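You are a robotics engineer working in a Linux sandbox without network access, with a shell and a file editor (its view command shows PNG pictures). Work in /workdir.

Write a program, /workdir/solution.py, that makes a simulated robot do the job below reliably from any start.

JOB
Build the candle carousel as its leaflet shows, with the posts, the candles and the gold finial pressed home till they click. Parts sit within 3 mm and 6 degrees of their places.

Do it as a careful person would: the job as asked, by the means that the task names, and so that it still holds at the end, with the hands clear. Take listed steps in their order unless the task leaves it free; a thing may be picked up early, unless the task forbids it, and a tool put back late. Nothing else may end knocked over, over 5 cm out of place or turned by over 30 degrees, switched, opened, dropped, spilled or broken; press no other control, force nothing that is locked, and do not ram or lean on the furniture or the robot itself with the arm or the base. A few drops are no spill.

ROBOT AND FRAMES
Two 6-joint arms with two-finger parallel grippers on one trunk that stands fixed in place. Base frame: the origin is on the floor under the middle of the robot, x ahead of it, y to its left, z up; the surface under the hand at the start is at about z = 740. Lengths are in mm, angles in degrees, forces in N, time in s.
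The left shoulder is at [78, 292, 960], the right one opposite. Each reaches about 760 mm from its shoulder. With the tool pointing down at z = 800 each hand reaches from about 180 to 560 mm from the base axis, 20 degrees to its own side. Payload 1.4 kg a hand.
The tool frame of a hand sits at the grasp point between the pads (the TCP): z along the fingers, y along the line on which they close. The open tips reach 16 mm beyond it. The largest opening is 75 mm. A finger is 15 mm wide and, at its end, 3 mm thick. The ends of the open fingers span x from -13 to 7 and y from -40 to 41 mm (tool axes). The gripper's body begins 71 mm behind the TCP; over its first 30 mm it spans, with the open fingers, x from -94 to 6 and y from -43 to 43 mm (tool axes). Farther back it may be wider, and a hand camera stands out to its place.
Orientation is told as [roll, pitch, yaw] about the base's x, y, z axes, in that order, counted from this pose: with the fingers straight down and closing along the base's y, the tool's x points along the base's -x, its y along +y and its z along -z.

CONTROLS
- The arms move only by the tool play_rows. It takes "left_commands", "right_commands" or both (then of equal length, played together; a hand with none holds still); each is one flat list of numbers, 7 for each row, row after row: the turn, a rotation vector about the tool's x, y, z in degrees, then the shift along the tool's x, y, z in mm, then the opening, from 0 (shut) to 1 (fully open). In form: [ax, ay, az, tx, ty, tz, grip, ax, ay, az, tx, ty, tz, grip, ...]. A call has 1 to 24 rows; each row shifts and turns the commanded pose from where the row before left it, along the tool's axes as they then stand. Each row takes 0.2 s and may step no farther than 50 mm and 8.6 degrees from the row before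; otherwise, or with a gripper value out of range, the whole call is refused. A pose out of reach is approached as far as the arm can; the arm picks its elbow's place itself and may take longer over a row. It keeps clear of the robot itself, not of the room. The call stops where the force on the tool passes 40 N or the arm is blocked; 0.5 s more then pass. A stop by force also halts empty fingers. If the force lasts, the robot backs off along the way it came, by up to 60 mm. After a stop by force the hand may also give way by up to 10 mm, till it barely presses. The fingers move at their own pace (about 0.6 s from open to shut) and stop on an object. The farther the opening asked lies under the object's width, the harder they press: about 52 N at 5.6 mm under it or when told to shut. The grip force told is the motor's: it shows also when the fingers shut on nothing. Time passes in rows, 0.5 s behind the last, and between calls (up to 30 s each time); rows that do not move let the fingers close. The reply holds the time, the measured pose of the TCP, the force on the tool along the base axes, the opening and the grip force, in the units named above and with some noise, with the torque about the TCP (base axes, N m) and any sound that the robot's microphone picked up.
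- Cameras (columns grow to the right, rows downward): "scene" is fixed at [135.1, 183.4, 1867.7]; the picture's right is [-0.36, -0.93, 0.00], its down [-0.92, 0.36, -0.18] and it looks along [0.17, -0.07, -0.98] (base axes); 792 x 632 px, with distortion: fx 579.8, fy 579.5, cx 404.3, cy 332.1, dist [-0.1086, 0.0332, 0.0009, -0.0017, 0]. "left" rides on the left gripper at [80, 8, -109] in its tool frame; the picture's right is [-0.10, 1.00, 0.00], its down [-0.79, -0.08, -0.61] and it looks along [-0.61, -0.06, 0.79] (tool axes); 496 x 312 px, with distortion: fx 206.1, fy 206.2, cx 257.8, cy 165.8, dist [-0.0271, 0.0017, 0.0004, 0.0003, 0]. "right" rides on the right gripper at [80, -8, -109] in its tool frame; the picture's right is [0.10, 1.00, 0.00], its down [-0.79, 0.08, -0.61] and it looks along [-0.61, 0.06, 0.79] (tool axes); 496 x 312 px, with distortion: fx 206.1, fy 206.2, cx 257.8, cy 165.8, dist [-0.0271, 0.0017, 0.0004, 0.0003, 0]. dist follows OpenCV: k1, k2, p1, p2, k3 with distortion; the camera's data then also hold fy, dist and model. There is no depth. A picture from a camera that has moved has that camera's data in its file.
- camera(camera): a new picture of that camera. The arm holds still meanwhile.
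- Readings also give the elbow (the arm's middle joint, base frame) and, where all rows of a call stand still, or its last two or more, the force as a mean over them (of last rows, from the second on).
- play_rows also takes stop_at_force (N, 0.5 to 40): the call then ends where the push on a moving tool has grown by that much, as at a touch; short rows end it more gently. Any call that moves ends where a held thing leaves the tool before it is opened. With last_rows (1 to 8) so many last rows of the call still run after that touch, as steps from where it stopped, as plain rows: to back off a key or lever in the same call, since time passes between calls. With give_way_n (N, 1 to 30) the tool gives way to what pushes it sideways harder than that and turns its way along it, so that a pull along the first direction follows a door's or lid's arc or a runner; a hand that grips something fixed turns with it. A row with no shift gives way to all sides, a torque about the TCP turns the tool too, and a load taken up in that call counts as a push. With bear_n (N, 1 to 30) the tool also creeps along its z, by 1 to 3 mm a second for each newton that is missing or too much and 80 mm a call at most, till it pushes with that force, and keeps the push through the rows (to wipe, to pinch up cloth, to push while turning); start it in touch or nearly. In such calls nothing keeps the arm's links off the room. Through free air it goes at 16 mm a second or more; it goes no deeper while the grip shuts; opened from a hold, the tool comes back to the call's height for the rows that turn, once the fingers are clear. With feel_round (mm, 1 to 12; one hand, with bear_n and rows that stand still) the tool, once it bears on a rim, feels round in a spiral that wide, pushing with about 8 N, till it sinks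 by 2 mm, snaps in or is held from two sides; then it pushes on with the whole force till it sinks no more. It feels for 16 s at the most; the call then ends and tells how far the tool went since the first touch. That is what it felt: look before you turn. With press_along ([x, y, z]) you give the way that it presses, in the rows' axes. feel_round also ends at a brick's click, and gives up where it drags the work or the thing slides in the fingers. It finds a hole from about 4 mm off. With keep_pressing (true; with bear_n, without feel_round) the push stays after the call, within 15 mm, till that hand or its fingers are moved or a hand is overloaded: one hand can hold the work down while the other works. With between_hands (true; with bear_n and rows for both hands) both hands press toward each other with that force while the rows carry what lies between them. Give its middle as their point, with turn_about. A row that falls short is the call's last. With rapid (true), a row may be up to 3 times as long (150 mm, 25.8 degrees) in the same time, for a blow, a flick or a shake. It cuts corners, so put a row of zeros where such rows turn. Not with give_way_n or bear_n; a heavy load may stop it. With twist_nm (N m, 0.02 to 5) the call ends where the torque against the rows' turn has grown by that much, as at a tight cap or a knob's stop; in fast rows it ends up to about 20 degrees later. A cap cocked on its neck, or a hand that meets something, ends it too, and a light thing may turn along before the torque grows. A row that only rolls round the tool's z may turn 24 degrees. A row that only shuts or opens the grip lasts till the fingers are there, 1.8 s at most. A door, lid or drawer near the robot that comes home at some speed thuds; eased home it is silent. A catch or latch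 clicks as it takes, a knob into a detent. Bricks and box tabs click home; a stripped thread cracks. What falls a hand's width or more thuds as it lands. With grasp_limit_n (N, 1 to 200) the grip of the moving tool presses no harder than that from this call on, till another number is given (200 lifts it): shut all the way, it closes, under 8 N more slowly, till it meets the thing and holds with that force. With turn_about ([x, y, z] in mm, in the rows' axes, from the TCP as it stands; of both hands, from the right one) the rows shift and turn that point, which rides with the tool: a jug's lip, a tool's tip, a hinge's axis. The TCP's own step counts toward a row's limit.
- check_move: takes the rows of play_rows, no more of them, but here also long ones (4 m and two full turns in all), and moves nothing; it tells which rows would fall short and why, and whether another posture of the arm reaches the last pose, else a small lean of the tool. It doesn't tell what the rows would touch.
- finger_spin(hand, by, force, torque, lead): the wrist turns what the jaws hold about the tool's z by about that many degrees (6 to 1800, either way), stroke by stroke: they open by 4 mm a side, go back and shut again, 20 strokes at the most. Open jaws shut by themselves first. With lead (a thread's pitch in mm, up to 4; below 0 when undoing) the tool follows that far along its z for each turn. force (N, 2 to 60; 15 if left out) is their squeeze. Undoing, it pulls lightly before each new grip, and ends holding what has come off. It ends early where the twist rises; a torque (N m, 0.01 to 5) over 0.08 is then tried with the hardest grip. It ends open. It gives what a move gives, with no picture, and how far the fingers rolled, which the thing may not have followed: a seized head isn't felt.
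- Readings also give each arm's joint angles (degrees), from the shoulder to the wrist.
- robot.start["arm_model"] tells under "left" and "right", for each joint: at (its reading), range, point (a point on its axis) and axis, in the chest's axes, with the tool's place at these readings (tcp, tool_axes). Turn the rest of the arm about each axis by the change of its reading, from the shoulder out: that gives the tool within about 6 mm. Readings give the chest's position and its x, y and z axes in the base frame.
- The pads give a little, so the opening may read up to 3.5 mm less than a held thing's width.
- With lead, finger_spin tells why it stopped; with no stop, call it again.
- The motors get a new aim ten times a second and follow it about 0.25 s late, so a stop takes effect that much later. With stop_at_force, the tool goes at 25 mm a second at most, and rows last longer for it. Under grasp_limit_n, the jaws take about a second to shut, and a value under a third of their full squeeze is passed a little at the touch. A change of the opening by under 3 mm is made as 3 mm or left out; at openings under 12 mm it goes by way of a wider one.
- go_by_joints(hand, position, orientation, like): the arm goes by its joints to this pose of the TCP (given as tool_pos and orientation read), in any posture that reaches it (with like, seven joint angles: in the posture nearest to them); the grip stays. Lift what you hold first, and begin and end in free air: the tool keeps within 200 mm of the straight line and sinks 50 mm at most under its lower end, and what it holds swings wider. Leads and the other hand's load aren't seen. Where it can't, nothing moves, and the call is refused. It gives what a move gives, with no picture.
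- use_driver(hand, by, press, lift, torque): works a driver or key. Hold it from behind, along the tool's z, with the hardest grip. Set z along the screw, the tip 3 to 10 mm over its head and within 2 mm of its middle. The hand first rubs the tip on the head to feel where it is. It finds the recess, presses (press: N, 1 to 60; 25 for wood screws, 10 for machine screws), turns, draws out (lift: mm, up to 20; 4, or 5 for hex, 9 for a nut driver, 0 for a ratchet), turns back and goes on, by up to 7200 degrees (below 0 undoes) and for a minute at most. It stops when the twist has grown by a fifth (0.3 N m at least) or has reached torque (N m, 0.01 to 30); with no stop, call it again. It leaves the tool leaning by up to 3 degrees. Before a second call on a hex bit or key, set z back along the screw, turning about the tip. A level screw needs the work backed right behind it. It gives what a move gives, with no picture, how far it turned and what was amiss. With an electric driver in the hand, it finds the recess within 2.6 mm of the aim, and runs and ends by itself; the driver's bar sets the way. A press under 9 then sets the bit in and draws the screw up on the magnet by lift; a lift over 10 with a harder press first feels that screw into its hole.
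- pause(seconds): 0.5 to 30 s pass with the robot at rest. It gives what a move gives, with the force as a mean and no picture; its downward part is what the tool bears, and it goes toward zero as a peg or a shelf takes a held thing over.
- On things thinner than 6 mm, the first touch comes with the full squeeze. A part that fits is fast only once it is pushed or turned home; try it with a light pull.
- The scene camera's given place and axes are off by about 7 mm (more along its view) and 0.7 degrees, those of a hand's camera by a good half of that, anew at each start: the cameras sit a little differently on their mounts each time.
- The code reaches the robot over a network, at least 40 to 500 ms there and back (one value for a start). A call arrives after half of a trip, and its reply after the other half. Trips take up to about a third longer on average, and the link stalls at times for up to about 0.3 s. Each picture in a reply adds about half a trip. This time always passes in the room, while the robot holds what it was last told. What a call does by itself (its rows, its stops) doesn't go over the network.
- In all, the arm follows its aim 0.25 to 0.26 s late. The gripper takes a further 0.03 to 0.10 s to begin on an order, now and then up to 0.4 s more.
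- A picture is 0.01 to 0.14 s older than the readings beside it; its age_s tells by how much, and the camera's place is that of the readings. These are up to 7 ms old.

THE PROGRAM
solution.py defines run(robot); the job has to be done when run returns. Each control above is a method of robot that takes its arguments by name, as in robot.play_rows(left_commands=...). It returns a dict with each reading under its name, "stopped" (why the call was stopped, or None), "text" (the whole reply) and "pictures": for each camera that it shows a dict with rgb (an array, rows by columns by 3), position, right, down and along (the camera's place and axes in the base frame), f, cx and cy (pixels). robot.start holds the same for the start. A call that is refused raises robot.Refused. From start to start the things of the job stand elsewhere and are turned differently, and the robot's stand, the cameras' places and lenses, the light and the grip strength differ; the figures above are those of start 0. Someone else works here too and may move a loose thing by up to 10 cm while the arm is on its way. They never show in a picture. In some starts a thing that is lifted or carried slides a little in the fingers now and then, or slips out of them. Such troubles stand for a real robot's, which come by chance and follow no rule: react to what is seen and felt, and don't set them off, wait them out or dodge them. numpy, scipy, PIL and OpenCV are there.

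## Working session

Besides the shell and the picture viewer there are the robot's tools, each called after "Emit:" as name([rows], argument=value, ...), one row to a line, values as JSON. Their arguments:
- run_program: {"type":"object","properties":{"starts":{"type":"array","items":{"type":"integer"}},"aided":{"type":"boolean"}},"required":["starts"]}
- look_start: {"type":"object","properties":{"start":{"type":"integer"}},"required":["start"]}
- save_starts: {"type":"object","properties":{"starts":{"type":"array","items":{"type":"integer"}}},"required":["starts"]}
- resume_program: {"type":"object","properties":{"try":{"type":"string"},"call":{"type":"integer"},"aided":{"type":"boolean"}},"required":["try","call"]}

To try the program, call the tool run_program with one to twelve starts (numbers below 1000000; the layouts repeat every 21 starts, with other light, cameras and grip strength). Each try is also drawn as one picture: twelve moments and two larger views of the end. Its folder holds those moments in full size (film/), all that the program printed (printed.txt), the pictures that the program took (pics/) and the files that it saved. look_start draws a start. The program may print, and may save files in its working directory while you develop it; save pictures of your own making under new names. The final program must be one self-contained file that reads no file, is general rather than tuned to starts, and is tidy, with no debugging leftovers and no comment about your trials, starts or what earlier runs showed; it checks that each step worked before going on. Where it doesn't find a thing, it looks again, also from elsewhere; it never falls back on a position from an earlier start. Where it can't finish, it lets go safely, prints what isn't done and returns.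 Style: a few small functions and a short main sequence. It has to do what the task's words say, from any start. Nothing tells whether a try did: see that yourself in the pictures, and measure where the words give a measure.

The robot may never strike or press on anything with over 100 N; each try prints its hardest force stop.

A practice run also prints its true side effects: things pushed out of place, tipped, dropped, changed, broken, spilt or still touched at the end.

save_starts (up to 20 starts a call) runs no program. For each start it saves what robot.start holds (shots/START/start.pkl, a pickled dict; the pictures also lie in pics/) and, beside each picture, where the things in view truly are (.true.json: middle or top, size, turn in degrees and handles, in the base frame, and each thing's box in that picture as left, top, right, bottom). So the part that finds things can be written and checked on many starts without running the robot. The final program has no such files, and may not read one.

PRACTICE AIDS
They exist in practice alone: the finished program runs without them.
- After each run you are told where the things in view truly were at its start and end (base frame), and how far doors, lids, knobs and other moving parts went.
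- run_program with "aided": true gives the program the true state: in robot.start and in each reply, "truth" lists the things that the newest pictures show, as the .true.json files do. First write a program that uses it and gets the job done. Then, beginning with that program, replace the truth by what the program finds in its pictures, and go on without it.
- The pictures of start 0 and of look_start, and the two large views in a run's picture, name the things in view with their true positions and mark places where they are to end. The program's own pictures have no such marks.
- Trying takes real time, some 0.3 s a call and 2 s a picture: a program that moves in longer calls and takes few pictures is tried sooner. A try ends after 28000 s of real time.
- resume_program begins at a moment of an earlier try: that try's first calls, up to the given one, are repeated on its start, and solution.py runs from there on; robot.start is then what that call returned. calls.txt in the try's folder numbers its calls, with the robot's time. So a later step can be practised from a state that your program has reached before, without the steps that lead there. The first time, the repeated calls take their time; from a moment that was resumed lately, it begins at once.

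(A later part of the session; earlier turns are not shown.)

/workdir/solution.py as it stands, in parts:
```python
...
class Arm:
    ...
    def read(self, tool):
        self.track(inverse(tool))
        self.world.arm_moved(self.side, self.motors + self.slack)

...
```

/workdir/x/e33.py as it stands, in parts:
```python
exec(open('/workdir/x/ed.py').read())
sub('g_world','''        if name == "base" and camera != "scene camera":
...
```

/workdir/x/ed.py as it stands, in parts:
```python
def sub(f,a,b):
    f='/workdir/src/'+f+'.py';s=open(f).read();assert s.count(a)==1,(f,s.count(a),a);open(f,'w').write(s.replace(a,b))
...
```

```bash
cd /workdir && x/l.sh 033_start246 | head -40; grep -n "fingertips count as" -A2 src/i_room.py; cat final.py x/main.py x/lint.py
```

```text
 survey scene 0 base 0.81, block 0.98, fan 0.96, bridge 0.99, toad 1 0.98, toad 2 0.00, post 1 0.59, post 2 0.67, c1 0.78, c2 0.72, c3 0.62, c4 0.70
 search toad 2 0.00 0 0
 search tt 0.77 None [462.96 119.93 858.04]
 spin of base 0 0.55 next 0.16
 survey left 1 base 0.66, block 0.96, post 1 0.92, post 2 0.90, c1 1.00, c2 0.97, c3 0.93, c4 0.96
 search tt 0.67 None [486.22 120.12 860.96]
tt 105 right 30 t 181.3
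 look 2 tt 0.79 4.0/0.2
 look 3 tt 0.84 1.2/0.1
 look 4 tt 0.83 0.8/0.8
 in hand [0.14 0.36 0.83 -0.1 -0.28 0.11]
 try tt (-0.5, 0) 71
 look 5 base 0.84 2.8/0.0, tt 0.77 0.1/0.1
 hover [-2.03 -1.44 32.59] tilt 0.6 F [5. 4. 1.] t 226.1 
 look 6 base 0.86 1.5/0.0, tt 0.76 0.1/0.1
 drop [-0.97 -0.48 23.97] tilt 0.7 F [2. 1. 0.] t 228.9 
 sink [-0.2 -0.7 21.54] tilt 0.3 F [4. 3. 1.] t 232.1 
 sink [-0.13 -1.33 -0.57] tilt 0.2 F [6. 5. 2.] t 236.1 
 look 7 base 0.84 1.2/0.0, tt 0.76 0.1/0.1
 in [0.01 -0.16 0.5] tilt 0.1 F [0. 0. -1.] t 237.3 
 spin of tt -2 0.50 next 0.42
 look 8 base 0.84 1.2/0.0, tt 0.77 0.4/0.4
 seated tt [-0.38 0.01 0.11 0.21 0.14 1.16] clicked False True
 survey scene 9 base 0.96, block 1.00, fan 0.91, bridge 0.99, toad 1 0.95, toad 2 0.85, tree 0.82, finial 0.79, tt 0.53, post 1 0.54, post 2 0.67, c1 0.77, c2 0.72, c3 0.
 spin of base 0 0.62 next 0.20
toad 2 111 right 46 t 245.1
 look 10 toad 2 0.80 1.8/0.0
 look 11 toad 2 0.84 1.7/0.1
 look 12 toad 2 0.85 0.7/0.7
 in hand [0.6 0.25 0.07 -0.13 -0.35 0.14]
 try toad 2 (-0.5, 0) 69
 spin of tt 0 0.65 next 0.12
 look 13 base 0.85 1.5/0.0, tt 0.80 0.6/0.6, toad 2 0.89 0.1/0.1
 hover [0.67 0.85 15.34] tilt 0.7 F [-1. -1. 1.] t 281.6 
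 spin of tt 0 0.62 next 0.08
 look 14 base 0.85 1.5/0.0, tt 0.78 0.1/0.1, toad 2 0.94 0.1/0.1
 drop [-1.51 0.68 9.11] tilt 0.2 F [-1. -1. 1.] t 284.4 
 sink [-0.55 0.22 2.98] tilt 0.2 F [-2. -3. 1.] t 286.5 
 sink [0.68 0.08 -0.89] tilt 0.3 F [-0. -1. 2.] t 287.9 
 look 15 base 0.79 0.5/0.0, tt 0.77 0.2/0.1, toad 2 0.69 0.0/0.0
61:        The fingertips count as farther from the table by tips; the joints have to stay spare degrees off their stops."""
62-        q, reserve = self.reserve(T)
63-        if reserve < spare:
import glob,ast
src=''.join(open(f).read() for f in sorted(glob.glob('/workdir/src/*.py')))+'\n\n'+open('/workdir/x/main.py').read()
lines=src.split('\n');out=[]
for l in lines:
    if l.endswith('#D'): continue
    if l=='' and len(out)>1 and out[-1]=='' and out[-2]=='': continue
    out.append(l)
src='\n'.join(out)
import re
src=re.sub(r'\n\n\n(    (def|@) )',r'\n\n\1',src)
ast.parse(src);open('/workdir/solution.py','w').write(src)
print(len(out),'lines; long:',[i+1 for i,l in enumerate(src.split('\n')) if len(l)>120])
def run(robot):
    builder = Builder(robot)
    builder.build()
    builder.review()
    builder.build()
    builder.clear_hands()
    left = [name for names, _, _ in builder.open_steps() for name in names]
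    print(f"Not done: {', '.join(left)}." if left else "The carousel is built.")
import ast,builtins,collections
src=open('/workdir/solution.py').read();tree=ast.parse(src)
loads=collections.Counter(n.id for n in ast.walk(tree) if isinstance(n,ast.Name) and isinstance(n.ctx,ast.Load))
attrs=collections.Counter(n.attr for n in ast.walk(tree) if isinstance(n,ast.Attribute) and isinstance(n.ctx,ast.Load))
top=set()
for n in tree.body:
    if isinstance(n,(ast.FunctionDef,ast.ClassDef)): top.add(n.name)
    elif isinstance(n,(ast.Import,ast.ImportFrom)): top|={a.asname or a.name for a in n.names}
    else: top|={m.id for m in ast.walk(n) if isinstance(m,ast.Name) and isinstance(m.ctx,ast.Store)}
print('unused top',[t for t in top if not loads[t]])
for c in tree.body:
    if isinstance(c,ast.ClassDef): print(c.name,'unused methods',[f.name for f in c.body if isinstance(f,ast.FunctionDef) and not attrs[f.name] and f.name!='__init__']) if any(isinstance(f,ast.FunctionDef) and not attrs[f.name] and f.name!='__init__' for f in c.body) else 0
print('attrs never read',{n.attr for n in ast.walk(tree) if isinstance(n,ast.Attribute) and isinstance(n.ctx,ast.Store) and not attrs[n.attr]})
fs=[f for n in tree.body for f in ([n] if isinstance(n,ast.FunctionDef) else n.body if isinstance(n,ast.ClassDef) else []) if isinstance(f,ast.FunctionDef)]
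for f in fs:
    st={m.id for m in ast.walk(f) if isinstance(m,ast.Name) and isinstance(m.ctx,ast.Store)}|{a.arg for a in ast.walk(f) if isinstance(a,ast.arg)}|{m.name for m in ast.walk(f) if isinstance(m,(ast.FunctionDef,ast.ExceptHandler)) and m is not f and m.name}
    ld={m.id for m in ast.walk(f) if isinstance(m,ast.Name) and isinstance(m.ctx,ast.Load)}
    un=st-ld-{'_','self'};ud=ld-st-top-set(dir(builtins))
    if un or ud: print(f.name,'unused',un,'undefined',ud)
print(len(fs),'functions; longest',sorted(((f.end_lineno-f.lineno+1,f.name) for f in fs),reverse=True)[:8])
```

```bash
cd /workdir && diff -r src src_032 | head -90; cat src/n_seat.py
```

```text
diff -r src/d_vision.py src_032/d_vision.py
26c26
<         grey = self.table_grey(rgb, tints)
---
>         grey = self.table_grey(rgb)
45c45
<     def table_grey(self, rgb, tints):
---
>     def table_grey(self, rgb):
51,57c51,54
<             colours = colours[colours.max(1) > 85]
<             if len(colours) > 60:
<                 balanced = colours / np.median(tints or colours, axis=0)
<                 grey = colours[np.ptp(balanced, axis=1) < 0.2 * balanced.max(1)]
<                 if len(grey) > 60:
<                     return np.median(grey, axis=0)
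<         return 170 * np.median(tints or [np.ones(3)], axis=0)
---
>             grey = colours[(colours.max(1) > 85) & (np.ptp(colours, axis=1) < 0.24 * colours.max(1))]
>             if len(grey) > 60:
>                 return np.median(grey, axis=0)
>         return np.float32([170, 170, 170])
diff -r src/k_find.py src_032/k_find.py
53c53
<         if name in world.handled and support in world.parent and support != name:
---
>         if name in world.handled and kind(name) not in BIG and support in world.parent:
96,103c96,98
<     """The poses in which a thing might rest where a picture shows its paint.
< 
<     A part that fell on the base or beside it may be propped up there."""
<     patch, eye, handled = PATCHES[kind(name)], world.pose(camera)[:3, 3], name in world.handled
<     former, spread = turn_of(world.pose(name)[:3, :3])[2] if world.riders(name) else 0, 3 + patch.size / 7
<     level = [(tilt, 0.4, 2 * bool(tilt) + 0.1, 1 if tilt == patch.tilts[0] else 0.95 if name in BIG else 0.8)
<              for tilt in ({*patch.tilts, 0} if handled else patch.tilts)]
<     propped = [(tilt, 10, 6, 0.75) for tilt in {abs(tilt + by) for tilt in patch.tilts[:2] for by in (-15, 0, 15)}]
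---
>     """The poses in which a thing might rest where a picture shows its paint."""
>     patch, eye = PATCHES[kind(name)], world.pose(camera)[:3, 3]
>     former = turn_of(world.pose(name)[:3, :3])[2] if world.riders(name) else 0
105,110c100,104
<         by_base = handled and "base" in world.parent and np.linalg.norm(spot - world.pose("base")[:3, 3]) < 160
<         for tilt, height_doubt, tilt_doubt, odds in level + propped * int(by_base):
<             period = 360 if tilt else patch.period
<             height = (resting(name, tilt, 0, spot, floor) @ [0, 0, patch.height, 1])[2]
<             place = eye + (spot - eye) * (height - eye[2]) / (spot[2] - eye[2])
<             deviations = doubts([spread, spread, height_doubt], tilt_doubt, 6 * bool(period))
---
>         for tilt in {*patch.tilts, 0} if name in world.handled else patch.tilts:
>             period, spread = 360 if tilt else patch.period, 3 + patch.size / 7
>             level = (resting(name, tilt, 0, spot, floor) @ [0, 0, patch.height, 1])[2]
>             place = eye + (spot - eye) * (level - eye[2]) / (spot[2] - eye[2])
>             deviations = doubts([spread, spread, 0.4], 2 * bool(tilt) + 0.1, 6 * bool(period))
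112c106,107
<                 yield Guess(None, resting(name, tilt, yaw, place, floor), deviations, odds)
---
>                 yield Guess(None, resting(name, tilt, yaw, place, floor), deviations,
>                             1 if tilt == patch.tilts[0] else 0.95 if name in BIG else 0.8)


# ---------------------------------------------------------------- seating a part

# How far beyond the place where a seat seems to be a part is aimed, try after try. A part that meets the near rim
# slides in, since the arm gives outward.
TRIES = [-0.5, -2.2, -1, 1.8, -3]
CREEP_SCATTER = {0: 0.1 * DEG, 2: 0.2 * DEG, 3: 0.22 * DEG, 4: 0.14 * DEG, 5: 0.14 * DEG}
DIP = np.eye(6)[1]


class Seating:
    """Brings the held part into one seat."""

    def __init__(self, handler, name, parent, seat):
        self.handler, self.world, self.name, self.parent, self.seat = handler, handler.world, name, parent, seat
        self.side, self.part = handler.world.parent[name], PARTS[kind(name)]
        self.arm, self.shift, self.stance = handler.arms[self.side], np.zeros(3), None

    def target(self, height):
        return pose(self.shift) @ self.world.pose(self.parent) @ pose(self.seat + height * UP)

    def goal(self, height):
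        return self.handler.carrying(self.name, self.target(height), self.stance)

    def off(self):
        """Where the part's foot is from its seat."""
        return self.world.relative(self.parent, self.name)[:3, 3] - self.seat

    def say(self, tag):  #D
        w, r = self.world, self.arm.reply; L = w.relative(self.parent, self.name)  #D
        log('   ', tag, self.off() @ w.pose(self.parent)[:3, :3].T @ rz(self.arm.motors[0]), 'tilt %.1f' % (np.hypot(*L[:2, 2]) / DEG), 'yaw %.1f' % (np.arctan(L[1, 0] / L[0, 0]) / DEG) if self.name == 'bridge' else '', 'F', np.round(r.get(self.side + '_mean force', r[self.side + '_contact_force'])), 't', r['t'], heard(r))  #D

    def look(self, spin=0):
        """Looks at the part and at the carousel. Gives the number of the carousel's parts that showed."""
        spins = {"turntable": spin} if spin and kind(self.name) in FIGURES else ()
        shares = self.handler.check_hold(self.name, *self.handler.landmarks(self.name, "base"), spins=spins)
        shown = [share >= FOUND for name, share in shares.items() if kind(name) not in FIGURES]
        if shown and not any(shown):
            raise Trouble("the base is not where it was")
        return sum(shown)

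    def approach(self):
        """Brings the part above its seat; by way of a look from farther back if it hides the carousel from there."""
        above = lifted(self.stance, self.part.travel + 22)
        back = pose(80 * unit(above[:3, :3] @ self.world.stated_mount[self.side][:3, 3] * [1, 1, 0])) @ above
        self.handler.travel(self.side, above)
        self.arm.take_stand()
        shown = self.look(spin=60)
        if shown < (2 if self.world.children("base") else 1) and self.handler.try_travel(self.side, back):
            shown += self.look()
            self.handler.travel(self.side, above)
            self.look()
        if not shown:
            raise Trouble("the base does not show")

    def as_planned(self):
        """Whether the seat and the hold are still those that the stance was chosen for, with room for the hand."""
        T = self.goal(0)
        off, room = gap(self.stance, T), Room(self.world, self.side, T[0, 3] + 35)
        planned = np.linalg.norm(off[:3]) < 14 and np.linalg.norm(off[3:]) < 7 * DEG
        if not (planned and room.clearance(T, self.world.hands[self.side], tips=20) > 0): log('   unplanned', D(off), room.clearance(T, self.world.hands[self.side], tips=20))  #D
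        return planned and room.clearance(T, self.world.hands[self.side], tips=20) > 0

    def landing(self, q, rim):
        """By how much the part misses at a rim, and leans, if the shoulder alone lowers it from joint angles q;
        and the angle that the shoulder has to go for each mm."""
        marks = np.array([(*socket, 0) for socket in SOCKETS] if self.name == "bridge" else [(0, 0, 0)])
        seat, L = inv(self.target(rim)), self.world.relative(self.side, self.name)
        now, lower = (seat @ self.world.tool_at(self.side, q + angle * DIP) @ L for angle in (0, 0.01))
        fall = now[2, 3] - lower[2, 3]
        there = nudged(now, gap(now, lower) * now[2, 3] / fall)
        return np.r_[(carry(there, marks) - np.sign(now[0, 0]) * marks)[:, :2].ravel(), 15 * there[:2, 2]], 0.01 / fall

    def miss(self, rim):
        """By how many mm the part would miss at a rim if it were lowered from where it is."""
        miss = self.landing(self.arm.motors + self.arm.slack, rim)[0]
        return np.hypot(miss[:-2:2], miss[1:-2:2]).max()

    def line_up(self, rim):
        """Corrects the aim with one joint at a time. Tells whether there was anything to correct."""
        for count in range(5):
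            q, options = self.arm.motors + self.arm.slack, []
            miss = self.landing(q, rim)[0]
            log('      miss', miss, 'z %.1f' % self.off()[2])  #D
            if self.miss(rim) < self.part.aim or self.off()[2] < rim + 2:
                return count > 0
            for joint, scatter in CREEP_SCATTER.items():
                rate = (self.landing(q + np.eye(6)[joint] * 1e-3, rim)[0] - miss) * 1e3
                angle = np.clip(-rate @ miss / (rate @ rate), -DEG, DEG)
                options.append((np.sum((miss + rate * angle) ** 2) + rate @ rate * scatter ** 2, joint, angle))
            log('      creep', min(options)[1] + 1, '%.2f' % (min(options)[2] / DEG))  #D
            self.arm.creep(*min(options)[1:])
        return True

    def hover(self, rim, above):
        """Holds the part some way above a rim, so that the shoulder alone can lower it in. Tells whether it does."""
        q = self.world.solve(self.side, self.goal(rim))
        q -= above * self.landing(q, rim)[1] * DIP
        if margin(q) < 1.5:
            return False
        self.arm.move(self.world.tool_at(self.side, q), step=6)
        self.say('hover')  #D
        self.look(spin=20)
        if self.miss(rim) < 9 and self.line_up(rim):
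            self.look()
            self.line_up(rim)
        return self.miss(rim) < 2.5 * self.part.aim

    def sink(self, height, enough, step):
        """Lowers the part, with a light push if need be. Tells whether it got down far enough."""
        for beyond in (0, 7):
            self.arm.follow(self.arm.line(self.goal(height - beyond), step))
            self.say('sink')  #D
            self.handler.check_grip(self.name)
            if self.off()[2] < enough:
                return True
        return False

    def enter(self, rim):
        """Lowers the part past the rim and down to its seat. Tells whether it got there."""
        arm, loose = self.arm, 5 if self.part.clicks else 2.5
        arm.creep(1, (self.off()[2] - rim + 2.5) * self.landing(arm.motors, rim)[1])
        self.say('drop')  #D
        if not (self.sink(rim - 7.5, rim - 4.5, 2) and self.sink(-2.5, loose, 4)) or arm.clicked:
            return arm.clicked
        arm.relax()
        self.world.loosen(self.side + " play", 2 * PLAY)
        self.look()
        self.say('in')  #D
        return arm.clicked or np.hypot(*self.off()[:2]) < 5 and self.off()[2] < loose + 1.5

    def thread(self, stance, beyond):
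        """One try to get the part into its seat, with the tool turned about as in this stance."""
        arm, self.stance = self.arm, stance
        self.approach()
        if not self.as_planned():
            return False
        if self.name == "bridge":
            arm.move(self.goal(self.part.travel + 8), step=6)
            self.look()
        rim, above = (17, 10) if self.name == "bridge" else (self.part.travel, 6)
        self.shift = beyond * rz(arm.motors[0])[:, 0] * (self.part.travel < 15)
        if self.hover(rim, above) and self.as_planned() and self.enter(rim):
            return True
        self.say('MISS')  #D
        arm.move(lifted(arm.pose(), max(self.part.travel + 16 - self.off()[2], 5)), step=6)
        self.look(spin=60)
        return False

    def press(self):
        """Pushes the part down, harder and harder, till it clicks."""
        arm = self.arm
        q, foot, level = arm.motors + arm.slack, self.world.relative(self.side, self.name)[:3, 3], self.off()[2]
        for newtons in (8, 15, 22, 28, 34, 40, 45, 50):
            if arm.clicked:
                break
            reply = arm.follow([q] * 2, [push(q, newtons - 3), push(q, newtons)], foot, 2)
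            self.say(f'press {newtons}')  #D
            if reply["stopped"] or self.off()[2] < min(level, 0) - 5 - 0.35 * newtons or np.hypot(*self.off()[:2]) > 16:
                break

    def release(self):
        """Lets go, and checks that the part stays in its seat."""
        world, name, parent = self.world, self.name, self.parent
        R = world.relative(parent, name)[:3, :3]
        home, spin = pose(self.seat, swing(R[:, 2], UP) @ R), 0.5 if name == "bridge" else 5
        if self.arm.clicked and self.part.clicks:
            self.handler.clicked.add(name)
        self.handler.let_go(name, self.side, parent, home, doubts([0.8, 0.8, 2.5], 1.5, spin))
        spins = {name: 60} if name == "turntable" else ()
        shares = self.handler.look(self.side, *self.handler.landmarks(name), name, spins=spins)
        off, seen = gap(world.anchor[name], world.relative(parent, name)), shares.get(name, 0) >= GLIMPSED
        log('   seated', name, D(off), 'clicked', self.arm.clicked, seen)  #D
        if self.arm.clicked or seen and np.hypot(*off[:2]) < 4 and off[2] < min(self.part.travel - 3, 8):
            firm = self.arm.clicked or not self.part.clicks
            home = nudged(world.anchor[name], off * [0, 0, not firm, 0, 0, 1])
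            world.put(name, parent, home, doubts(0.35, 0.5, spin / 2))
        elif seen:
            world.put(name, None, world.pose(name), doubts(1, 1, spin))
            raise Trouble(f"the {name} does not sit right")
        else:
            self.handler.lose(name)
            raise Trouble(f"the {name} does not show in its seat")
```

```bash
cd /workdir && sed -n 56,62p src/i_room.py && cat > /tmp/e3.py <<'E'
exec(open('/workdir/x/ed.py').read())
sub('i_room','The fingertips count as farther from the table by tips; the joints have to stay spare degrees off their stops.','The fingertips count as farther from the table by tips; the joints must be spare degrees off their stops.')
E
python3 /tmp/e3.py && python3 final.py && python3 x/lint.py && cp solution.py final_034.py && cp -r src src_034
(timeout 500 python3 x/mock.py 5 15 2>&1 | tail -6); python3 mk.py x/r6.py
```

```text
        return q, min(margin(q), margin(q + self.world.bend(self.side, q, self.world.state)))

    def clearance(self, T, hand, load=(), tips=0.0, spare=3.0):
        """The least gap, up to 30 mm, between the room and the arm with its load; negative if T is out of reach.

        The fingertips count as farther from the table by tips; the joints have to stay spare degrees off their stops."""
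        q, reserve = self.reserve(T)
2354 lines; long: []
unused top []
attrs never read set()
206 functions; longest [(47, 'search'), (39, 'route'), (36, 'fit_outline'), (30, 'borders'), (27, 'cast'), (26, '__init__'), (25, '__init__'), (24, 'spin_turntable')]
5 49s cpu 612s sim ok finial 104 l 56|finial regrip r 25
15 60s cpu 618s sim ok move base [-15.  15.   0.   0.   0.  26.]|spin -115.18163756148748 l 13|finial 101 l 84|finial regrip l 25
```

Emit:
run_program(starts=[236,246,242,243,244,245,247,248,249,250,251,252], aided=true)

```text
start 236: the program ran to its end; ended at 982 s after 453 calls; force stops 0; side effects: none; picture: runs/034_start236/film.png
truly, at the start (base frame, mm): carousel base middle [457.0, 0.0, 768.0], turned 112.0 degrees; carousel turntable middle [310.0, 332.0, 829.0], turned 39.0 degrees; wooden fir tree middle [250.0, 209.0, 771.0], turned -13.0 degrees; wooden toadstool middle [492.0, 209.0, 763.0], turned -4.0 degrees; wooden toadstool middle [566.0, 231.0, 763.0], turned 109.0 degrees; green bridge middle [227.0, 41.0, 747.0], turned -84.0 degrees; carousel fan wheel middle [318.0, -373.0, 752.0], turned 81.0 degrees; turned post middle [529.0, -256.0, 818.0], turned -87.0 degrees; turned post middle [532.0, -316.0, 818.0], turned -87.0 degrees; red carousel candle middle [465.0, -200.0, 778.0], turned -87.0 degrees; red carousel candle middle [469.0, -259.0, 778.0], turned -87.0 degrees; red carousel candle middle [472.0, -319.0, 778.0], turned -87.0 degrees; red carousel candle middle [525.0, -196.0, 778.0], turned -87.0 degrees; gold finial middle [310.0, 192.0, 751.0], turned -108.0 degrees; drilled storage block middle [499.0, -258.0, 751.0], turned -87.0 degrees
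truly, at the end (base frame, mm): carousel base middle [457.0, 0.0, 768.0], turned 112.0 degrees; carousel turntable middle [456.0, 0.0, 855.0], turned -3.0 degrees; wooden fir tree middle [455.0, -33.0, 805.0], turned -13.0 degrees; wooden toadstool middle [486.0, 15.0, 797.0], turned -104.0 degrees; wooden toadstool middle [429.0, 17.0, 797.0], turned 87.0 degrees; green bridge middle [457.0, -1.0, 897.0], turned -68.0 degrees; carousel fan wheel middle [456.0, 0.0, 923.0], turned 107.0 degrees; turned post middle [428.0, 72.0, 833.0], turned -58.0 degrees; turned post middle [486.0, -72.0, 833.0], turned -37.0 degrees; red carousel candle middle [536.0, -31.0, 793.0], turned -117.0 degrees; red carousel candle middle [378.0, 31.0, 793.0], turned -25.0 degrees; red carousel candle middle [421.0, -77.0, 793.0], turned -67.0 degrees; red carousel candle middle [493.0, 77.0, 793.0], turned -148.0 degrees; gold finial middle [456.0, 0.0, 953.0], turned 149.0 degrees
OPEN []

start 246: the program ran to its end; ended at 991 s after 463 calls; force stops 0; side effects: none; picture: runs/034_start246/film.png
truly, at the start (base frame, mm): carousel base middle [530.0, 78.0, 768.0], turned -101.0 degrees; carousel turntable middle [475.0, 316.0, 829.0], turned 86.0 degrees; wooden fir tree middle [301.0, 323.0, 771.0], turned 51.0 degrees; wooden toadstool middle [472.0, 466.0, 763.0], turned 161.0 degrees; wooden toadstool middle [336.0, 249.0, 763.0], turned -119.0 degrees; green bridge middle [318.0, 99.0, 747.0], turned 77.0 degrees; carousel fan wheel middle [364.0, -225.0, 752.0], turned -40.0 degrees; turned post middle [598.0, -190.0, 818.0], turned -106.0 degrees; turned post middle [580.0, -247.0, 818.0], turned -106.0 degrees; red carousel candle middle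 [557.0, -115.0, 778.0], turned -106.0 degrees; red carousel candle middle [540.0, -173.0, 778.0], turned -106.0 degrees; red carousel candle middle [523.0, -230.0, 778.0], turned -106.0 degrees; red carousel candle middle [615.0, -132.0, 778.0], turned -106.0 degrees; gold finial middle [390.0, 299.0, 751.0], turned 95.0 degrees; drilled storage block middle [569.0, -181.0, 751.0], turned -106.0 degrees
truly, at the end (base frame, mm): carousel base middle [516.0, 63.0, 768.0], turned -101.0 degrees; carousel turntable middle [516.0, 63.0, 855.0], turned -54.0 degrees; wooden fir tree middle [490.0, 44.0, 805.0], turned 23.0 degrees; wooden toadstool middle [546.0, 50.0, 797.0], turned -37.0 degrees; wooden toadstool middle [512.0, 95.0, 797.0], turned 100.0 degrees; green bridge middle [517.0, 63.0, 897.0], turned 79.0 degrees; carousel fan wheel middle [516.0, 63.0, 923.0], turned 21.0 degrees; turned post middle [501.0, -14.0, 833.0], turned -107.0 degrees; turned post middle [530.0, 139.0, 833.0], turned -96.0 degrees; red carousel candle middle [588.0, 108.0, 793.0], turned -158.0 degrees; red carousel candle middle [466.0, 131.0, 793.0], turned -97.0 degrees; red carousel candle middle [566.0, -6.0, 793.0], turned -37.0 degrees; red carousel candle middle [444.0, 17.0, 793.0], turned -66.0 degrees; gold finial middle [516.0, 63.0, 953.0], turned 152.0 degrees
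the bridge slipped out of the fingers
the bridge is lost
OPEN []

start 242: the program ran to its end; ended at 1068 s after 477 calls; force stops 0; side effects: none; picture: runs/034_start242/film.png
truly, at the start (base frame, mm): carousel base middle [463.0, 62.0, 768.0], turned -92.0 degrees; carousel turntable middle [492.0, 313.0, 829.0], turned 118.0 degrees; wooden fir tree middle [352.0, 299.0, 771.0], turned 165.0 degrees; wooden toadstool middle [312.0, 372.0, 763.0], turned 176.0 degrees; wooden toadstool middle [264.0, 213.0, 763.0], turned -38.0 degrees; green bridge middle [306.0, 70.0, 747.0], turned -92.0 degrees; carousel fan wheel middle [352.0, -227.0, 752.0], turned -2.0 degrees; turned post middle [597.0, -191.0, 818.0], turned -120.0 degrees; turned post middle [567.0, -243.0, 818.0], turned -120.0 degrees; red carousel candle middle [576.0, -109.0, 778.0], turned -120.0 degrees; red carousel candle middle [545.0, -161.0, 778.0], turned -120.0 degrees; red carousel candle middle [515.0, -212.0, 778.0], turned -120.0 degrees; red carousel candle middle [627.0, -139.0, 778.0], turned -120.0 degrees; gold finial middle [366.0, 243.0, 751.0], turned 60.0 degrees
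truly, at the end (base frame, mm): carousel base middle [463.0, 62.0, 768.0], turned -92.0 degrees; carousel turntable middle [463.0, 62.0, 855.0], turned -53.0 degrees; wooden fir tree middle [438.0, 43.0, 805.0], turned 135.0 degrees; wooden toadstool middle [493.0, 49.0, 797.0], turned -84.0 degrees; wooden toadstool middle [459.0, 94.0, 797.0], turned 161.0 degrees; green bridge middle [464.0, 62.0, 897.0], turned -92.0 degrees; carousel fan wheel middle [463.0, 62.0, 923.0], turned 37.0 degrees; turned post middle [461.0, -16.0, 833.0], turned -101.0 degrees; turned post middle [466.0, 140.0, 833.0], turned -110.0 degrees; red carousel candle middle [403.0, 122.0, 793.0], turned -101.0 degrees; red carousel candle middle [527.0, 118.0, 793.0], turned 179.0 degrees; red carousel candle middle [523.0, 2.0, 793.0], turned -40.0 degrees; red carousel candle middle [399.0, 6.0, 793.0], turned -120.0 degrees; gold finial middle [463.0, 62.0, 953.0], turned 150.0 degrees
the right hand did not arrive
the fan slipped out of the fingers
OPEN []

start 243: the program ran to its end; ended at 927 s after 471 calls; force stops 0; side effects: none; picture: runs/034_start243/film.png
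truly, at the start (base frame, mm): carousel base middle [460.0, 135.0, 768.0], turned -83.0 degrees; carousel turntable middle [555.0, 373.0, 829.0], turned 95.0 degrees; wooden fir tree middle [279.0, 329.0, 771.0], turned -99.0 degrees; wooden toadstool middle [401.0, 458.0, 763.0], turned 164.0 degrees; wooden toadstool middle [343.0, 474.0, 763.0], turned 66.0 degrees; green bridge middle [265.0, 152.0, 747.0], turned -60.0 degrees; carousel fan wheel middle [347.0, -111.0, 752.0], turned -8.0 degrees; turned post middle [592.0, -107.0, 818.0], turned -88.0 degrees; turned post middle [594.0, -167.0, 818.0], turned -88.0 degrees; red carousel candle middle [530.0, -49.0, 778.0], turned -88.0 degrees; red carousel candle middle [532.0, -109.0, 778.0], turned -88.0 degrees; red carousel candle middle [534.0, -169.0, 778.0], turned -88.0 degrees; red carousel candle middle [590.0, -47.0, 778.0], turned -88.0 degrees; gold finial middle [372.0, 298.0, 751.0], turned 80.0 degrees; carousel leaflet middle [746.0, 150.0, 873.0], turned -87.0 degrees; drilled storage block middle [562.0, -108.0, 751.0], turned -88.0 degrees
truly, at the end (base frame, mm): carousel base middle [460.0, 135.0, 768.0], turned -83.0 degrees; carousel turntable middle [460.0, 135.0, 855.0], turned -46.0 degrees; wooden fir tree middle [436.0, 113.0, 805.0], turned -128.0 degrees; wooden toadstool middle [452.0, 168.0, 797.0], turned 32.0 degrees; wooden toadstool middle [491.0, 126.0, 797.0], turned -125.0 degrees; green bridge middle [461.0, 135.0, 897.0], turned -83.0 degrees; carousel fan wheel middle [459.0, 135.0, 923.0], turned 41.0 degrees; turned post middle [450.0, 212.0, 833.0], turned -68.0 degrees; turned post middle [470.0, 58.0, 833.0], turned -69.0 degrees; red carousel candle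 middle [529.0, 85.0, 793.0], turned -139.0 degrees; red carousel candle middle [514.0, 200.0, 793.0], turned -129.0 degrees; red carousel candle middle [406.0, 70.0, 793.0], turned -38.0 degrees; red carousel candle middle [391.0, 185.0, 793.0], turned -58.0 degrees; gold finial middle [460.0, 135.0, 953.0], turned 153.0 degrees
OPEN []

start 244: the program ran to its end; ended at 1026 s after 507 calls; force stops 0; side effects: none; picture: runs/034_start244/film.png
truly, at the start (base frame, mm): carousel base middle [495.0, 21.0, 768.0], turned -72.0 degrees; carousel turntable middle [516.0, 248.0, 829.0], turned -100.0 degrees; wooden fir tree middle [281.0, -99.0, 771.0], turned -54.0 degrees; wooden toadstool middle [332.0, 265.0, 763.0], turned -87.0 degrees; wooden toadstool middle [502.0, 396.0, 763.0], turned 176.0 degrees; green bridge middle [307.0, 51.0, 747.0], turned 91.0 degrees; carousel fan wheel middle [349.0, -264.0, 752.0], turned 166.0 degrees; turned post middle [574.0, -252.0, 818.0], turned -98.0 degrees; turned post middle [567.0, -311.0, 818.0], turned -98.0 degrees; red carousel candle middle [523.0, -184.0, 778.0], turned -98.0 degrees; red carousel candle middle [515.0, -244.0, 778.0], turned -98.0 degrees; red carousel candle middle [507.0, -303.0, 778.0], turned -98.0 degrees; red carousel candle middle [582.0, -192.0, 778.0], turned -98.0 degrees; gold finial middle [321.0, 200.0, 751.0], turned 142.0 degrees
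truly, at the end (base frame, mm): carousel base middle [494.0, 21.0, 768.0], turned -72.0 degrees; carousel turntable middle [495.0, 20.0, 855.0], turned 1.0 degrees; wooden fir tree middle [466.0, 36.0, 805.0], turned -24.0 degrees; wooden toadstool middle [495.0, -12.0, 797.0], turned -103.0 degrees; green bridge middle [495.0, 21.0, 897.0], turned 108.0 degrees; carousel fan wheel middle [494.0, 20.0, 923.0], turned -152.0 degrees; turned post middle [471.0, 95.0, 833.0], turned -67.0 degrees; turned post middle [518.0, -54.0, 833.0], turned -58.0 degrees; red carousel candle middle [571.0, -16.0, 793.0], turned -150.0 degrees; red carousel candle middle [536.0, 95.0, 793.0], turned -98.0 degrees; red carousel candle middle [418.0, 57.0, 793.0], turned -48.0 degrees; red carousel candle middle [453.0, -53.0, 793.0], turned -97.0 degrees; gold finial middle [495.0, 20.0, 953.0], turned -171.0 degrees
OPEN []

start 245: the program ran to its end; ended at 994 s after 479 calls; force stops 1, the hardest at 58 N; side effects: none; picture: runs/034_start245/film.png
truly, at the start (base frame, mm): carousel base middle [456.0, 72.0, 768.0], turned 95.0 degrees; carousel turntable middle [502.0, 338.0, 829.0], turned 92.0 degrees; wooden fir tree middle [476.0, 451.0, 771.0], turned 98.0 degrees; wooden toadstool middle [266.0, 297.0, 763.0], turned 92.0 degrees; wooden toadstool middle [349.0, 260.0, 763.0], turned 128.0 degrees; green bridge middle [246.0, 160.0, 747.0], turned -84.0 degrees; carousel fan wheel middle [243.0, -207.0, 752.0], turned 19.0 degrees; turned post middle [497.0, -169.0, 818.0], turned -70.0 degrees; turned post middle [518.0, -225.0, 818.0], turned -70.0 degrees; red carousel candle middle [420.0, -134.0, 778.0], turned -70.0 degrees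; red carousel candle middle [441.0, -190.0, 778.0], turned -70.0 degrees; red carousel candle middle [462.0, -246.0, 778.0], turned -70.0 degrees; red carousel candle middle [477.0, -113.0, 778.0], turned -70.0 degrees; gold finial middle [273.0, 348.0, 751.0], turned -108.0 degrees; drilled storage block middle [469.0, -180.0, 751.0], turned -70.0 degrees
truly, at the end (base frame, mm): carousel base middle [456.0, 72.0, 768.0], turned 95.0 degrees; carousel turntable middle [456.0, 72.0, 855.0], turned -123.0 degrees; wooden fir tree middle [429.0, 90.0, 805.0], turned 48.0 degrees; wooden toadstool middle [485.0, 88.0, 797.0], turned -122.0 degrees; wooden toadstool middle [454.0, 39.0, 797.0], turned -73.0 degrees; green bridge middle [457.0, 72.0, 897.0], turned -85.0 degrees; carousel fan wheel middle [456.0, 72.0, 923.0], turned 84.0 degrees; turned post middle [449.0, 150.0, 833.0], turned -41.0 degrees; turned post middle [462.0, -5.0, 833.0], turned -51.0 degrees; red carousel candle middle [522.0, 20.0, 793.0], turned -110.0 degrees; red carousel candle middle [389.0, 125.0, 793.0], turned 9.0 degrees; red carousel candle middle [399.0, 10.0, 793.0], turned -1.0 degrees; red carousel candle middle [513.0, 135.0, 793.0], turned -111.0 degrees; gold finial middle [456.0, 72.0, 953.0], turned 155.0 degrees
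the fingers did not close on the bridge
OPEN []

start 247: the program ran to its end; ended at 906 s after 478 calls; force stops 0; side effects: none; picture: runs/034_start247/film.png
truly, at the start (base frame, mm): carousel base middle [540.0, 27.0, 768.0], turned 96.0 degrees; carousel turntable middle [490.0, 220.0, 829.0], turned 96.0 degrees; wooden fir tree middle [351.0, 268.0, 771.0], turned 29.0 degrees; wooden toadstool middle [556.0, 340.0, 763.0], turned 58.0 degrees; wooden toadstool middle [367.0, 185.0, 763.0], turned -140.0 degrees; green bridge middle [412.0, -222.0, 747.0], turned 87.0 degrees; carousel fan wheel middle [291.0, -260.0, 752.0], turned 76.0 degrees; turned post middle [601.0, -227.0, 818.0], turned -81.0 degrees; turned post middle [611.0, -286.0, 818.0], turned -81.0 degrees; red carousel candle middle [533.0, -177.0, 778.0], turned -81.0 degrees; red carousel candle middle [542.0, -236.0, 778.0], turned -81.0 degrees; red carousel candle middle [552.0, -296.0, 778.0], turned -81.0 degrees; red carousel candle middle [592.0, -168.0, 778.0], turned -81.0 degrees; gold finial middle [277.0, 16.0, 751.0], turned 36.0 degrees
truly, at the end (base frame, mm): carousel base middle [520.0, 44.0, 768.0], turned 110.0 degrees; carousel turntable middle [520.0, 45.0, 855.0], turned -52.0 degrees; wooden fir tree middle [495.0, 25.0, 805.0], turned -2.0 degrees; wooden toadstool middle [550.0, 32.0, 797.0], turned -131.0 degrees; wooden toadstool middle [516.0, 77.0, 797.0], turned 71.0 degrees; green bridge middle [521.0, 44.0, 897.0], turned 110.0 degrees; carousel fan wheel middle [520.0, 45.0, 923.0], turned 117.0 degrees; turned post middle [547.0, -29.0, 833.0], turned -51.0 degrees; turned post middle [494.0, 118.0, 833.0], turned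 -32.0 degrees; red carousel candle middle [598.0, 11.0, 793.0], turned -112.0 degrees; red carousel candle middle [442.0, 78.0, 793.0], turned -41.0 degrees; red carousel candle middle [482.0, -31.0, 793.0], turned -69.0 degrees; gold finial middle [520.0, 45.0, 953.0], turned 171.0 degrees
the bridge is not where it was
OPEN []

start 248: the program ran to its end; ended at 922 s after 458 calls; force stops 0; side effects: none; picture: runs/034_start248/film.png
truly, at the start (base frame, mm): carousel base middle [560.0, -60.0, 768.0], turned 89.0 degrees; carousel turntable middle [599.0, 223.0, 829.0], turned 95.0 degrees; wooden fir tree middle [532.0, 101.0, 771.0], turned -19.0 degrees; wooden toadstool middle [397.0, -155.0, 763.0], turned 120.0 degrees; wooden toadstool middle [451.0, 101.0, 763.0], turned -71.0 degrees; green bridge middle [381.0, 8.0, 747.0], turned 101.0 degrees; carousel fan wheel middle [394.0, -314.0, 752.0], turned 132.0 degrees; turned post middle [599.0, -321.0, 818.0], turned -89.0 degrees; turned post middle [600.0, -381.0, 818.0], turned -89.0 degrees; red carousel candle middle [539.0, -262.0, 778.0], turned -89.0 degrees; red carousel candle middle [539.0, -322.0, 778.0], turned -89.0 degrees; red carousel candle middle [540.0, -382.0, 778.0], turned -89.0 degrees; red carousel candle middle [599.0, -261.0, 778.0], turned -89.0 degrees; gold finial middle [451.0, 197.0, 751.0], turned -118.0 degrees; drilled storage block middle [569.0, -322.0, 751.0], turned -89.0 degrees
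truly, at the end (base frame, mm): carousel base middle [525.0, -47.0, 768.0], turned 44.0 degrees; carousel turntable middle [525.0, -47.0, 855.0], turned -63.0 degrees; wooden fir tree middle [496.0, -61.0, 805.0], turned -29.0 degrees; wooden toadstool middle [553.0, -65.0, 797.0], turned -29.0 degrees; wooden toadstool middle [527.0, -14.0, 797.0], turned 141.0 degrees; green bridge middle [526.0, -47.0, 897.0], turned -136.0 degrees; carousel fan wheel middle [526.0, -47.0, 923.0], turned -171.0 degrees; turned post middle [469.0, -101.0, 833.0], turned -101.0 degrees; turned post middle [581.0, 7.0, 833.0], turned -81.0 degrees; red carousel candle middle [523.0, 38.0, 793.0], turned -101.0 degrees; red carousel candle middle [527.0, -132.0, 793.0], turned -9.0 degrees; red carousel candle middle [610.0, -51.0, 793.0], turned -39.0 degrees; red carousel candle middle [440.0, -43.0, 793.0], turned -80.0 degrees; gold finial middle [525.0, -47.0, 953.0], turned 132.0 degrees
OPEN []

start 249: the program ran to its end; ended at 864 s after 444 calls; force stops 0; side effects: none; picture: runs/034_start249/film.png
truly, at the start (base frame, mm): carousel base middle [480.0, 42.0, 768.0], turned -88.0 degrees; carousel turntable middle [531.0, 332.0, 829.0], turned 73.0 degrees; wooden fir tree middle [303.0, 252.0, 771.0], turned -11.0 degrees; wooden toadstool middle [450.0, 191.0, 763.0], turned 15.0 degrees; wooden toadstool middle [364.0, 452.0, 763.0], turned -165.0 degrees; green bridge middle [293.0, 120.0, 747.0], turned 74.0 degrees; carousel fan wheel middle [400.0, -170.0, 752.0], turned -1.0 degrees; turned post middle [630.0, -187.0, 818.0], turned -95.0 degrees; turned post middle [625.0, -247.0, 818.0], turned -95.0 degrees; red carousel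 candle middle [575.0, -123.0, 778.0], turned -95.0 degrees; red carousel candle middle [570.0, -182.0, 778.0], turned -95.0 degrees; red carousel candle middle [566.0, -242.0, 778.0], turned -95.0 degrees; red carousel candle middle [635.0, -127.0, 778.0], turned -95.0 degrees; gold finial middle [368.0, 210.0, 751.0], turned -144.0 degrees; drilled storage block middle [600.0, -185.0, 751.0], turned -95.0 degrees
truly, at the end (base frame, mm): carousel base middle [480.0, 42.0, 768.0], turned -88.0 degrees; carousel turntable middle [480.0, 43.0, 855.0], turned 21.0 degrees; wooden fir tree middle [492.0, 12.0, 805.0], turned 7.0 degrees; wooden toadstool middle [448.0, 47.0, 797.0], turned -5.0 degrees; wooden toadstool middle [501.0, 68.0, 797.0], turned 36.0 degrees; green bridge middle [480.0, 43.0, 897.0], turned 92.0 degrees; carousel fan wheel middle [480.0, 42.0, 923.0], turned 44.0 degrees; turned post middle [477.0, 120.0, 833.0], turned -75.0 degrees; turned post middle [482.0, -35.0, 833.0], turned -74.0 degrees; red carousel candle middle [540.0, 102.0, 793.0], turned -165.0 degrees; red carousel candle middle [419.0, -17.0, 793.0], turned -34.0 degrees; red carousel candle middle [543.0, -14.0, 793.0], turned -15.0 degrees; red carousel candle middle [416.0, 99.0, 793.0], turned -74.0 degrees; gold finial middle [480.0, 43.0, 953.0], turned 137.0 degrees
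the turntable is not where it was
OPEN []

start 250: the program ran to its end; ended at 973 s after 429 calls; force stops 0; side effects: none; picture: runs/034_start250/film.png
truly, at the start (base frame, mm): carousel base middle [453.0, 197.0, 768.0], turned -88.0 degrees; carousel turntable middle [490.0, 395.0, 829.0], turned 31.0 degrees; wooden fir tree middle [297.0, 225.0, 771.0], turned 42.0 degrees; wooden toadstool middle [384.0, 403.0, 763.0], turned 178.0 degrees; wooden toadstool middle [332.0, 467.0, 763.0], turned -172.0 degrees; green bridge middle [225.0, 70.0, 747.0], turned 81.0 degrees; carousel fan wheel middle [380.0, -181.0, 752.0], turned 167.0 degrees; turned post middle [584.0, -51.0, 818.0], turned -95.0 degrees; turned post middle [580.0, -111.0, 818.0], turned -95.0 degrees; red carousel candle middle [529.0, 14.0, 778.0], turned -95.0 degrees; red carousel candle middle [525.0, -46.0, 778.0], turned -95.0 degrees; red carousel candle middle [520.0, -106.0, 778.0], turned -95.0 degrees; red carousel candle middle [589.0, 9.0, 778.0], turned -95.0 degrees; gold finial middle [226.0, 534.0, 751.0], turned 1.0 degrees; carousel leaflet middle [718.0, 298.0, 873.0], turned -89.0 degrees; drilled storage block middle [555.0, -49.0, 751.0], turned -95.0 degrees
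truly, at the end (base frame, mm): carousel base middle [452.0, 198.0, 768.0], turned -75.0 degrees; carousel turntable middle [452.0, 198.0, 855.0], turned 133.0 degrees; wooden fir tree middle [475.0, 220.0, 805.0], turned -177.0 degrees; wooden toadstool middle [459.0, 166.0, 797.0], turned -100.0 degrees; wooden toadstool middle [421.0, 208.0, 797.0], turned 109.0 degrees; green bridge middle [453.0, 198.0, 897.0], turned 105.0 degrees; carousel fan wheel middle [452.0, 198.0, 923.0], turned -176.0 degrees; turned post middle [431.0, 273.0, 833.0], turned -65.0 degrees; turned post middle [472.0, 123.0, 833.0], turned -75.0 degrees; red carousel candle middle [527.0, 158.0, 793.0], turned -145.0 degrees; red carousel candle middle [496.0, 270.0, 793.0], turned -123.0 degrees; red carousel candle middle [407.0, 126.0, 793.0], turned -34.0 degrees; red carousel candle middle [376.0, 238.0, 793.0], turned -66.0 degrees; gold finial middle [452.0, 198.0, 953.0], turned 172.0 degrees
OPEN []

start 251: the program ran to its end; ended at 1006 s after 439 calls; force stops 0; side effects: none; picture: runs/034_start251/film.png
truly, at the start (base frame, mm): carousel base middle [462.0, 160.0, 768.0], turned -100.0 degrees; carousel turntable middle [478.0, 396.0, 829.0], turned -161.0 degrees; wooden fir tree middle [339.0, 455.0, 771.0], turned -150.0 degrees; wooden toadstool middle [338.0, 384.0, 763.0], turned -14.0 degrees; wooden toadstool middle [502.0, 532.0, 763.0], turned -152.0 degrees; green bridge middle [279.0, 160.0, 747.0], turned 106.0 degrees; carousel fan wheel middle [294.0, -201.0, 752.0], turned -117.0 degrees; turned post middle [545.0, -104.0, 818.0], turned -93.0 degrees; turned post middle [541.0, -164.0, 818.0], turned -93.0 degrees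; red carousel candle middle [488.0, -41.0, 778.0], turned -93.0 degrees; red carousel candle middle [485.0, -101.0, 778.0], turned -93.0 degrees; red carousel candle middle [482.0, -161.0, 778.0], turned -93.0 degrees; red carousel candle middle [548.0, -44.0, 778.0], turned -93.0 degrees; gold finial middle [353.0, -40.0, 751.0], turned 174.0 degrees; drilled storage block middle [515.0, -102.0, 751.0], turned -93.0 degrees
truly, at the end (base frame, mm): carousel base middle [444.0, 146.0, 768.0], turned -101.0 degrees; carousel turntable middle [444.0, 145.0, 855.0], turned 79.0 degrees; wooden fir tree middle [423.0, 120.0, 805.0], turned 170.0 degrees; wooden toadstool middle [477.0, 138.0, 797.0], turned 128.0 degrees; wooden toadstool middle [433.0, 176.0, 797.0], turned 107.0 degrees; green bridge middle [445.0, 146.0, 897.0], turned 79.0 degrees; carousel fan wheel middle [444.0, 145.0, 923.0], turned -42.0 degrees; turned post middle [458.0, 222.0, 833.0], turned -73.0 degrees; turned post middle [430.0, 69.0, 833.0], turned -83.0 degrees; red carousel candle middle [516.0, 191.0, 793.0], turned -152.0 degrees; red carousel candle middle [494.0, 77.0, 793.0], turned -32.0 degrees; red carousel candle middle [372.0, 100.0, 793.0], turned -58.0 degrees; red carousel candle middle [394.0, 214.0, 793.0], turned -84.0 degrees; gold finial middle [444.0, 145.0, 953.0], turned -127.0 degrees
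OPEN []

start 252: the program ran to its end; ended at 901 s after 400 calls; force stops 0; side effects: none; picture: runs/034_start252/film.png
truly, at the start (base frame, mm): carousel base middle [457.0, 194.0, 768.0], turned -178.0 degrees; carousel turntable middle [489.0, 493.0, 829.0], turned 116.0 degrees; wooden fir tree middle [321.0, 339.0, 771.0], turned 141.0 degrees; wooden toadstool middle [285.0, 429.0, 763.0], turned 177.0 degrees; wooden toadstool middle [362.0, 598.0, 763.0], turned 77.0 degrees; green bridge middle [224.0, 244.0, 747.0], turned -84.0 degrees; carousel fan wheel middle [348.0, -160.0, 752.0], turned -65.0 degrees; turned post middle [565.0, -36.0, 818.0], turned -86.0 degrees; turned post middle [570.0, -96.0, 818.0], turned -86.0 degrees; red carousel candle middle [501.0, 19.0, 778.0], turned -86.0 degrees; red carousel candle middle [505.0, -41.0, 778.0], turned -86.0 degrees; red carousel candle middle [510.0, -101.0, 778.0], turned -86.0 degrees; red carousel candle middle [560.0, 24.0, 778.0], turned -86.0 degrees; gold finial middle [302.0, 144.0, 751.0], turned -91.0 degrees
truly, at the end (base frame, mm): carousel base middle [457.0, 194.0, 768.0], turned -178.0 degrees; carousel turntable middle [457.0, 194.0, 855.0], turned -39.0 degrees; wooden fir tree middle [437.0, 168.0, 805.0], turned -160.0 degrees; wooden toadstool middle [445.0, 225.0, 797.0], turned 110.0 degrees; wooden toadstool middle [489.0, 189.0, 797.0], turned -128.0 degrees; green bridge middle [458.0, 194.0, 897.0], turned 2.0 degrees; carousel fan wheel middle [457.0, 194.0, 923.0], turned 11.0 degrees; turned post middle [535.0, 196.0, 833.0], turned -115.0 degrees; turned post middle [379.0, 191.0, 833.0], turned -47.0 degrees; red carousel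 candle middle [517.0, 133.0, 793.0], turned -55.0 degrees; red carousel candle middle [513.0, 257.0, 793.0], turned -48.0 degrees; red carousel candle middle [401.0, 130.0, 793.0], turned -74.0 degrees; red carousel candle middle [397.0, 254.0, 793.0], turned -75.0 degrees; gold finial middle [457.0, 194.0, 953.0], turned 175.0 degrees
OPEN []
```

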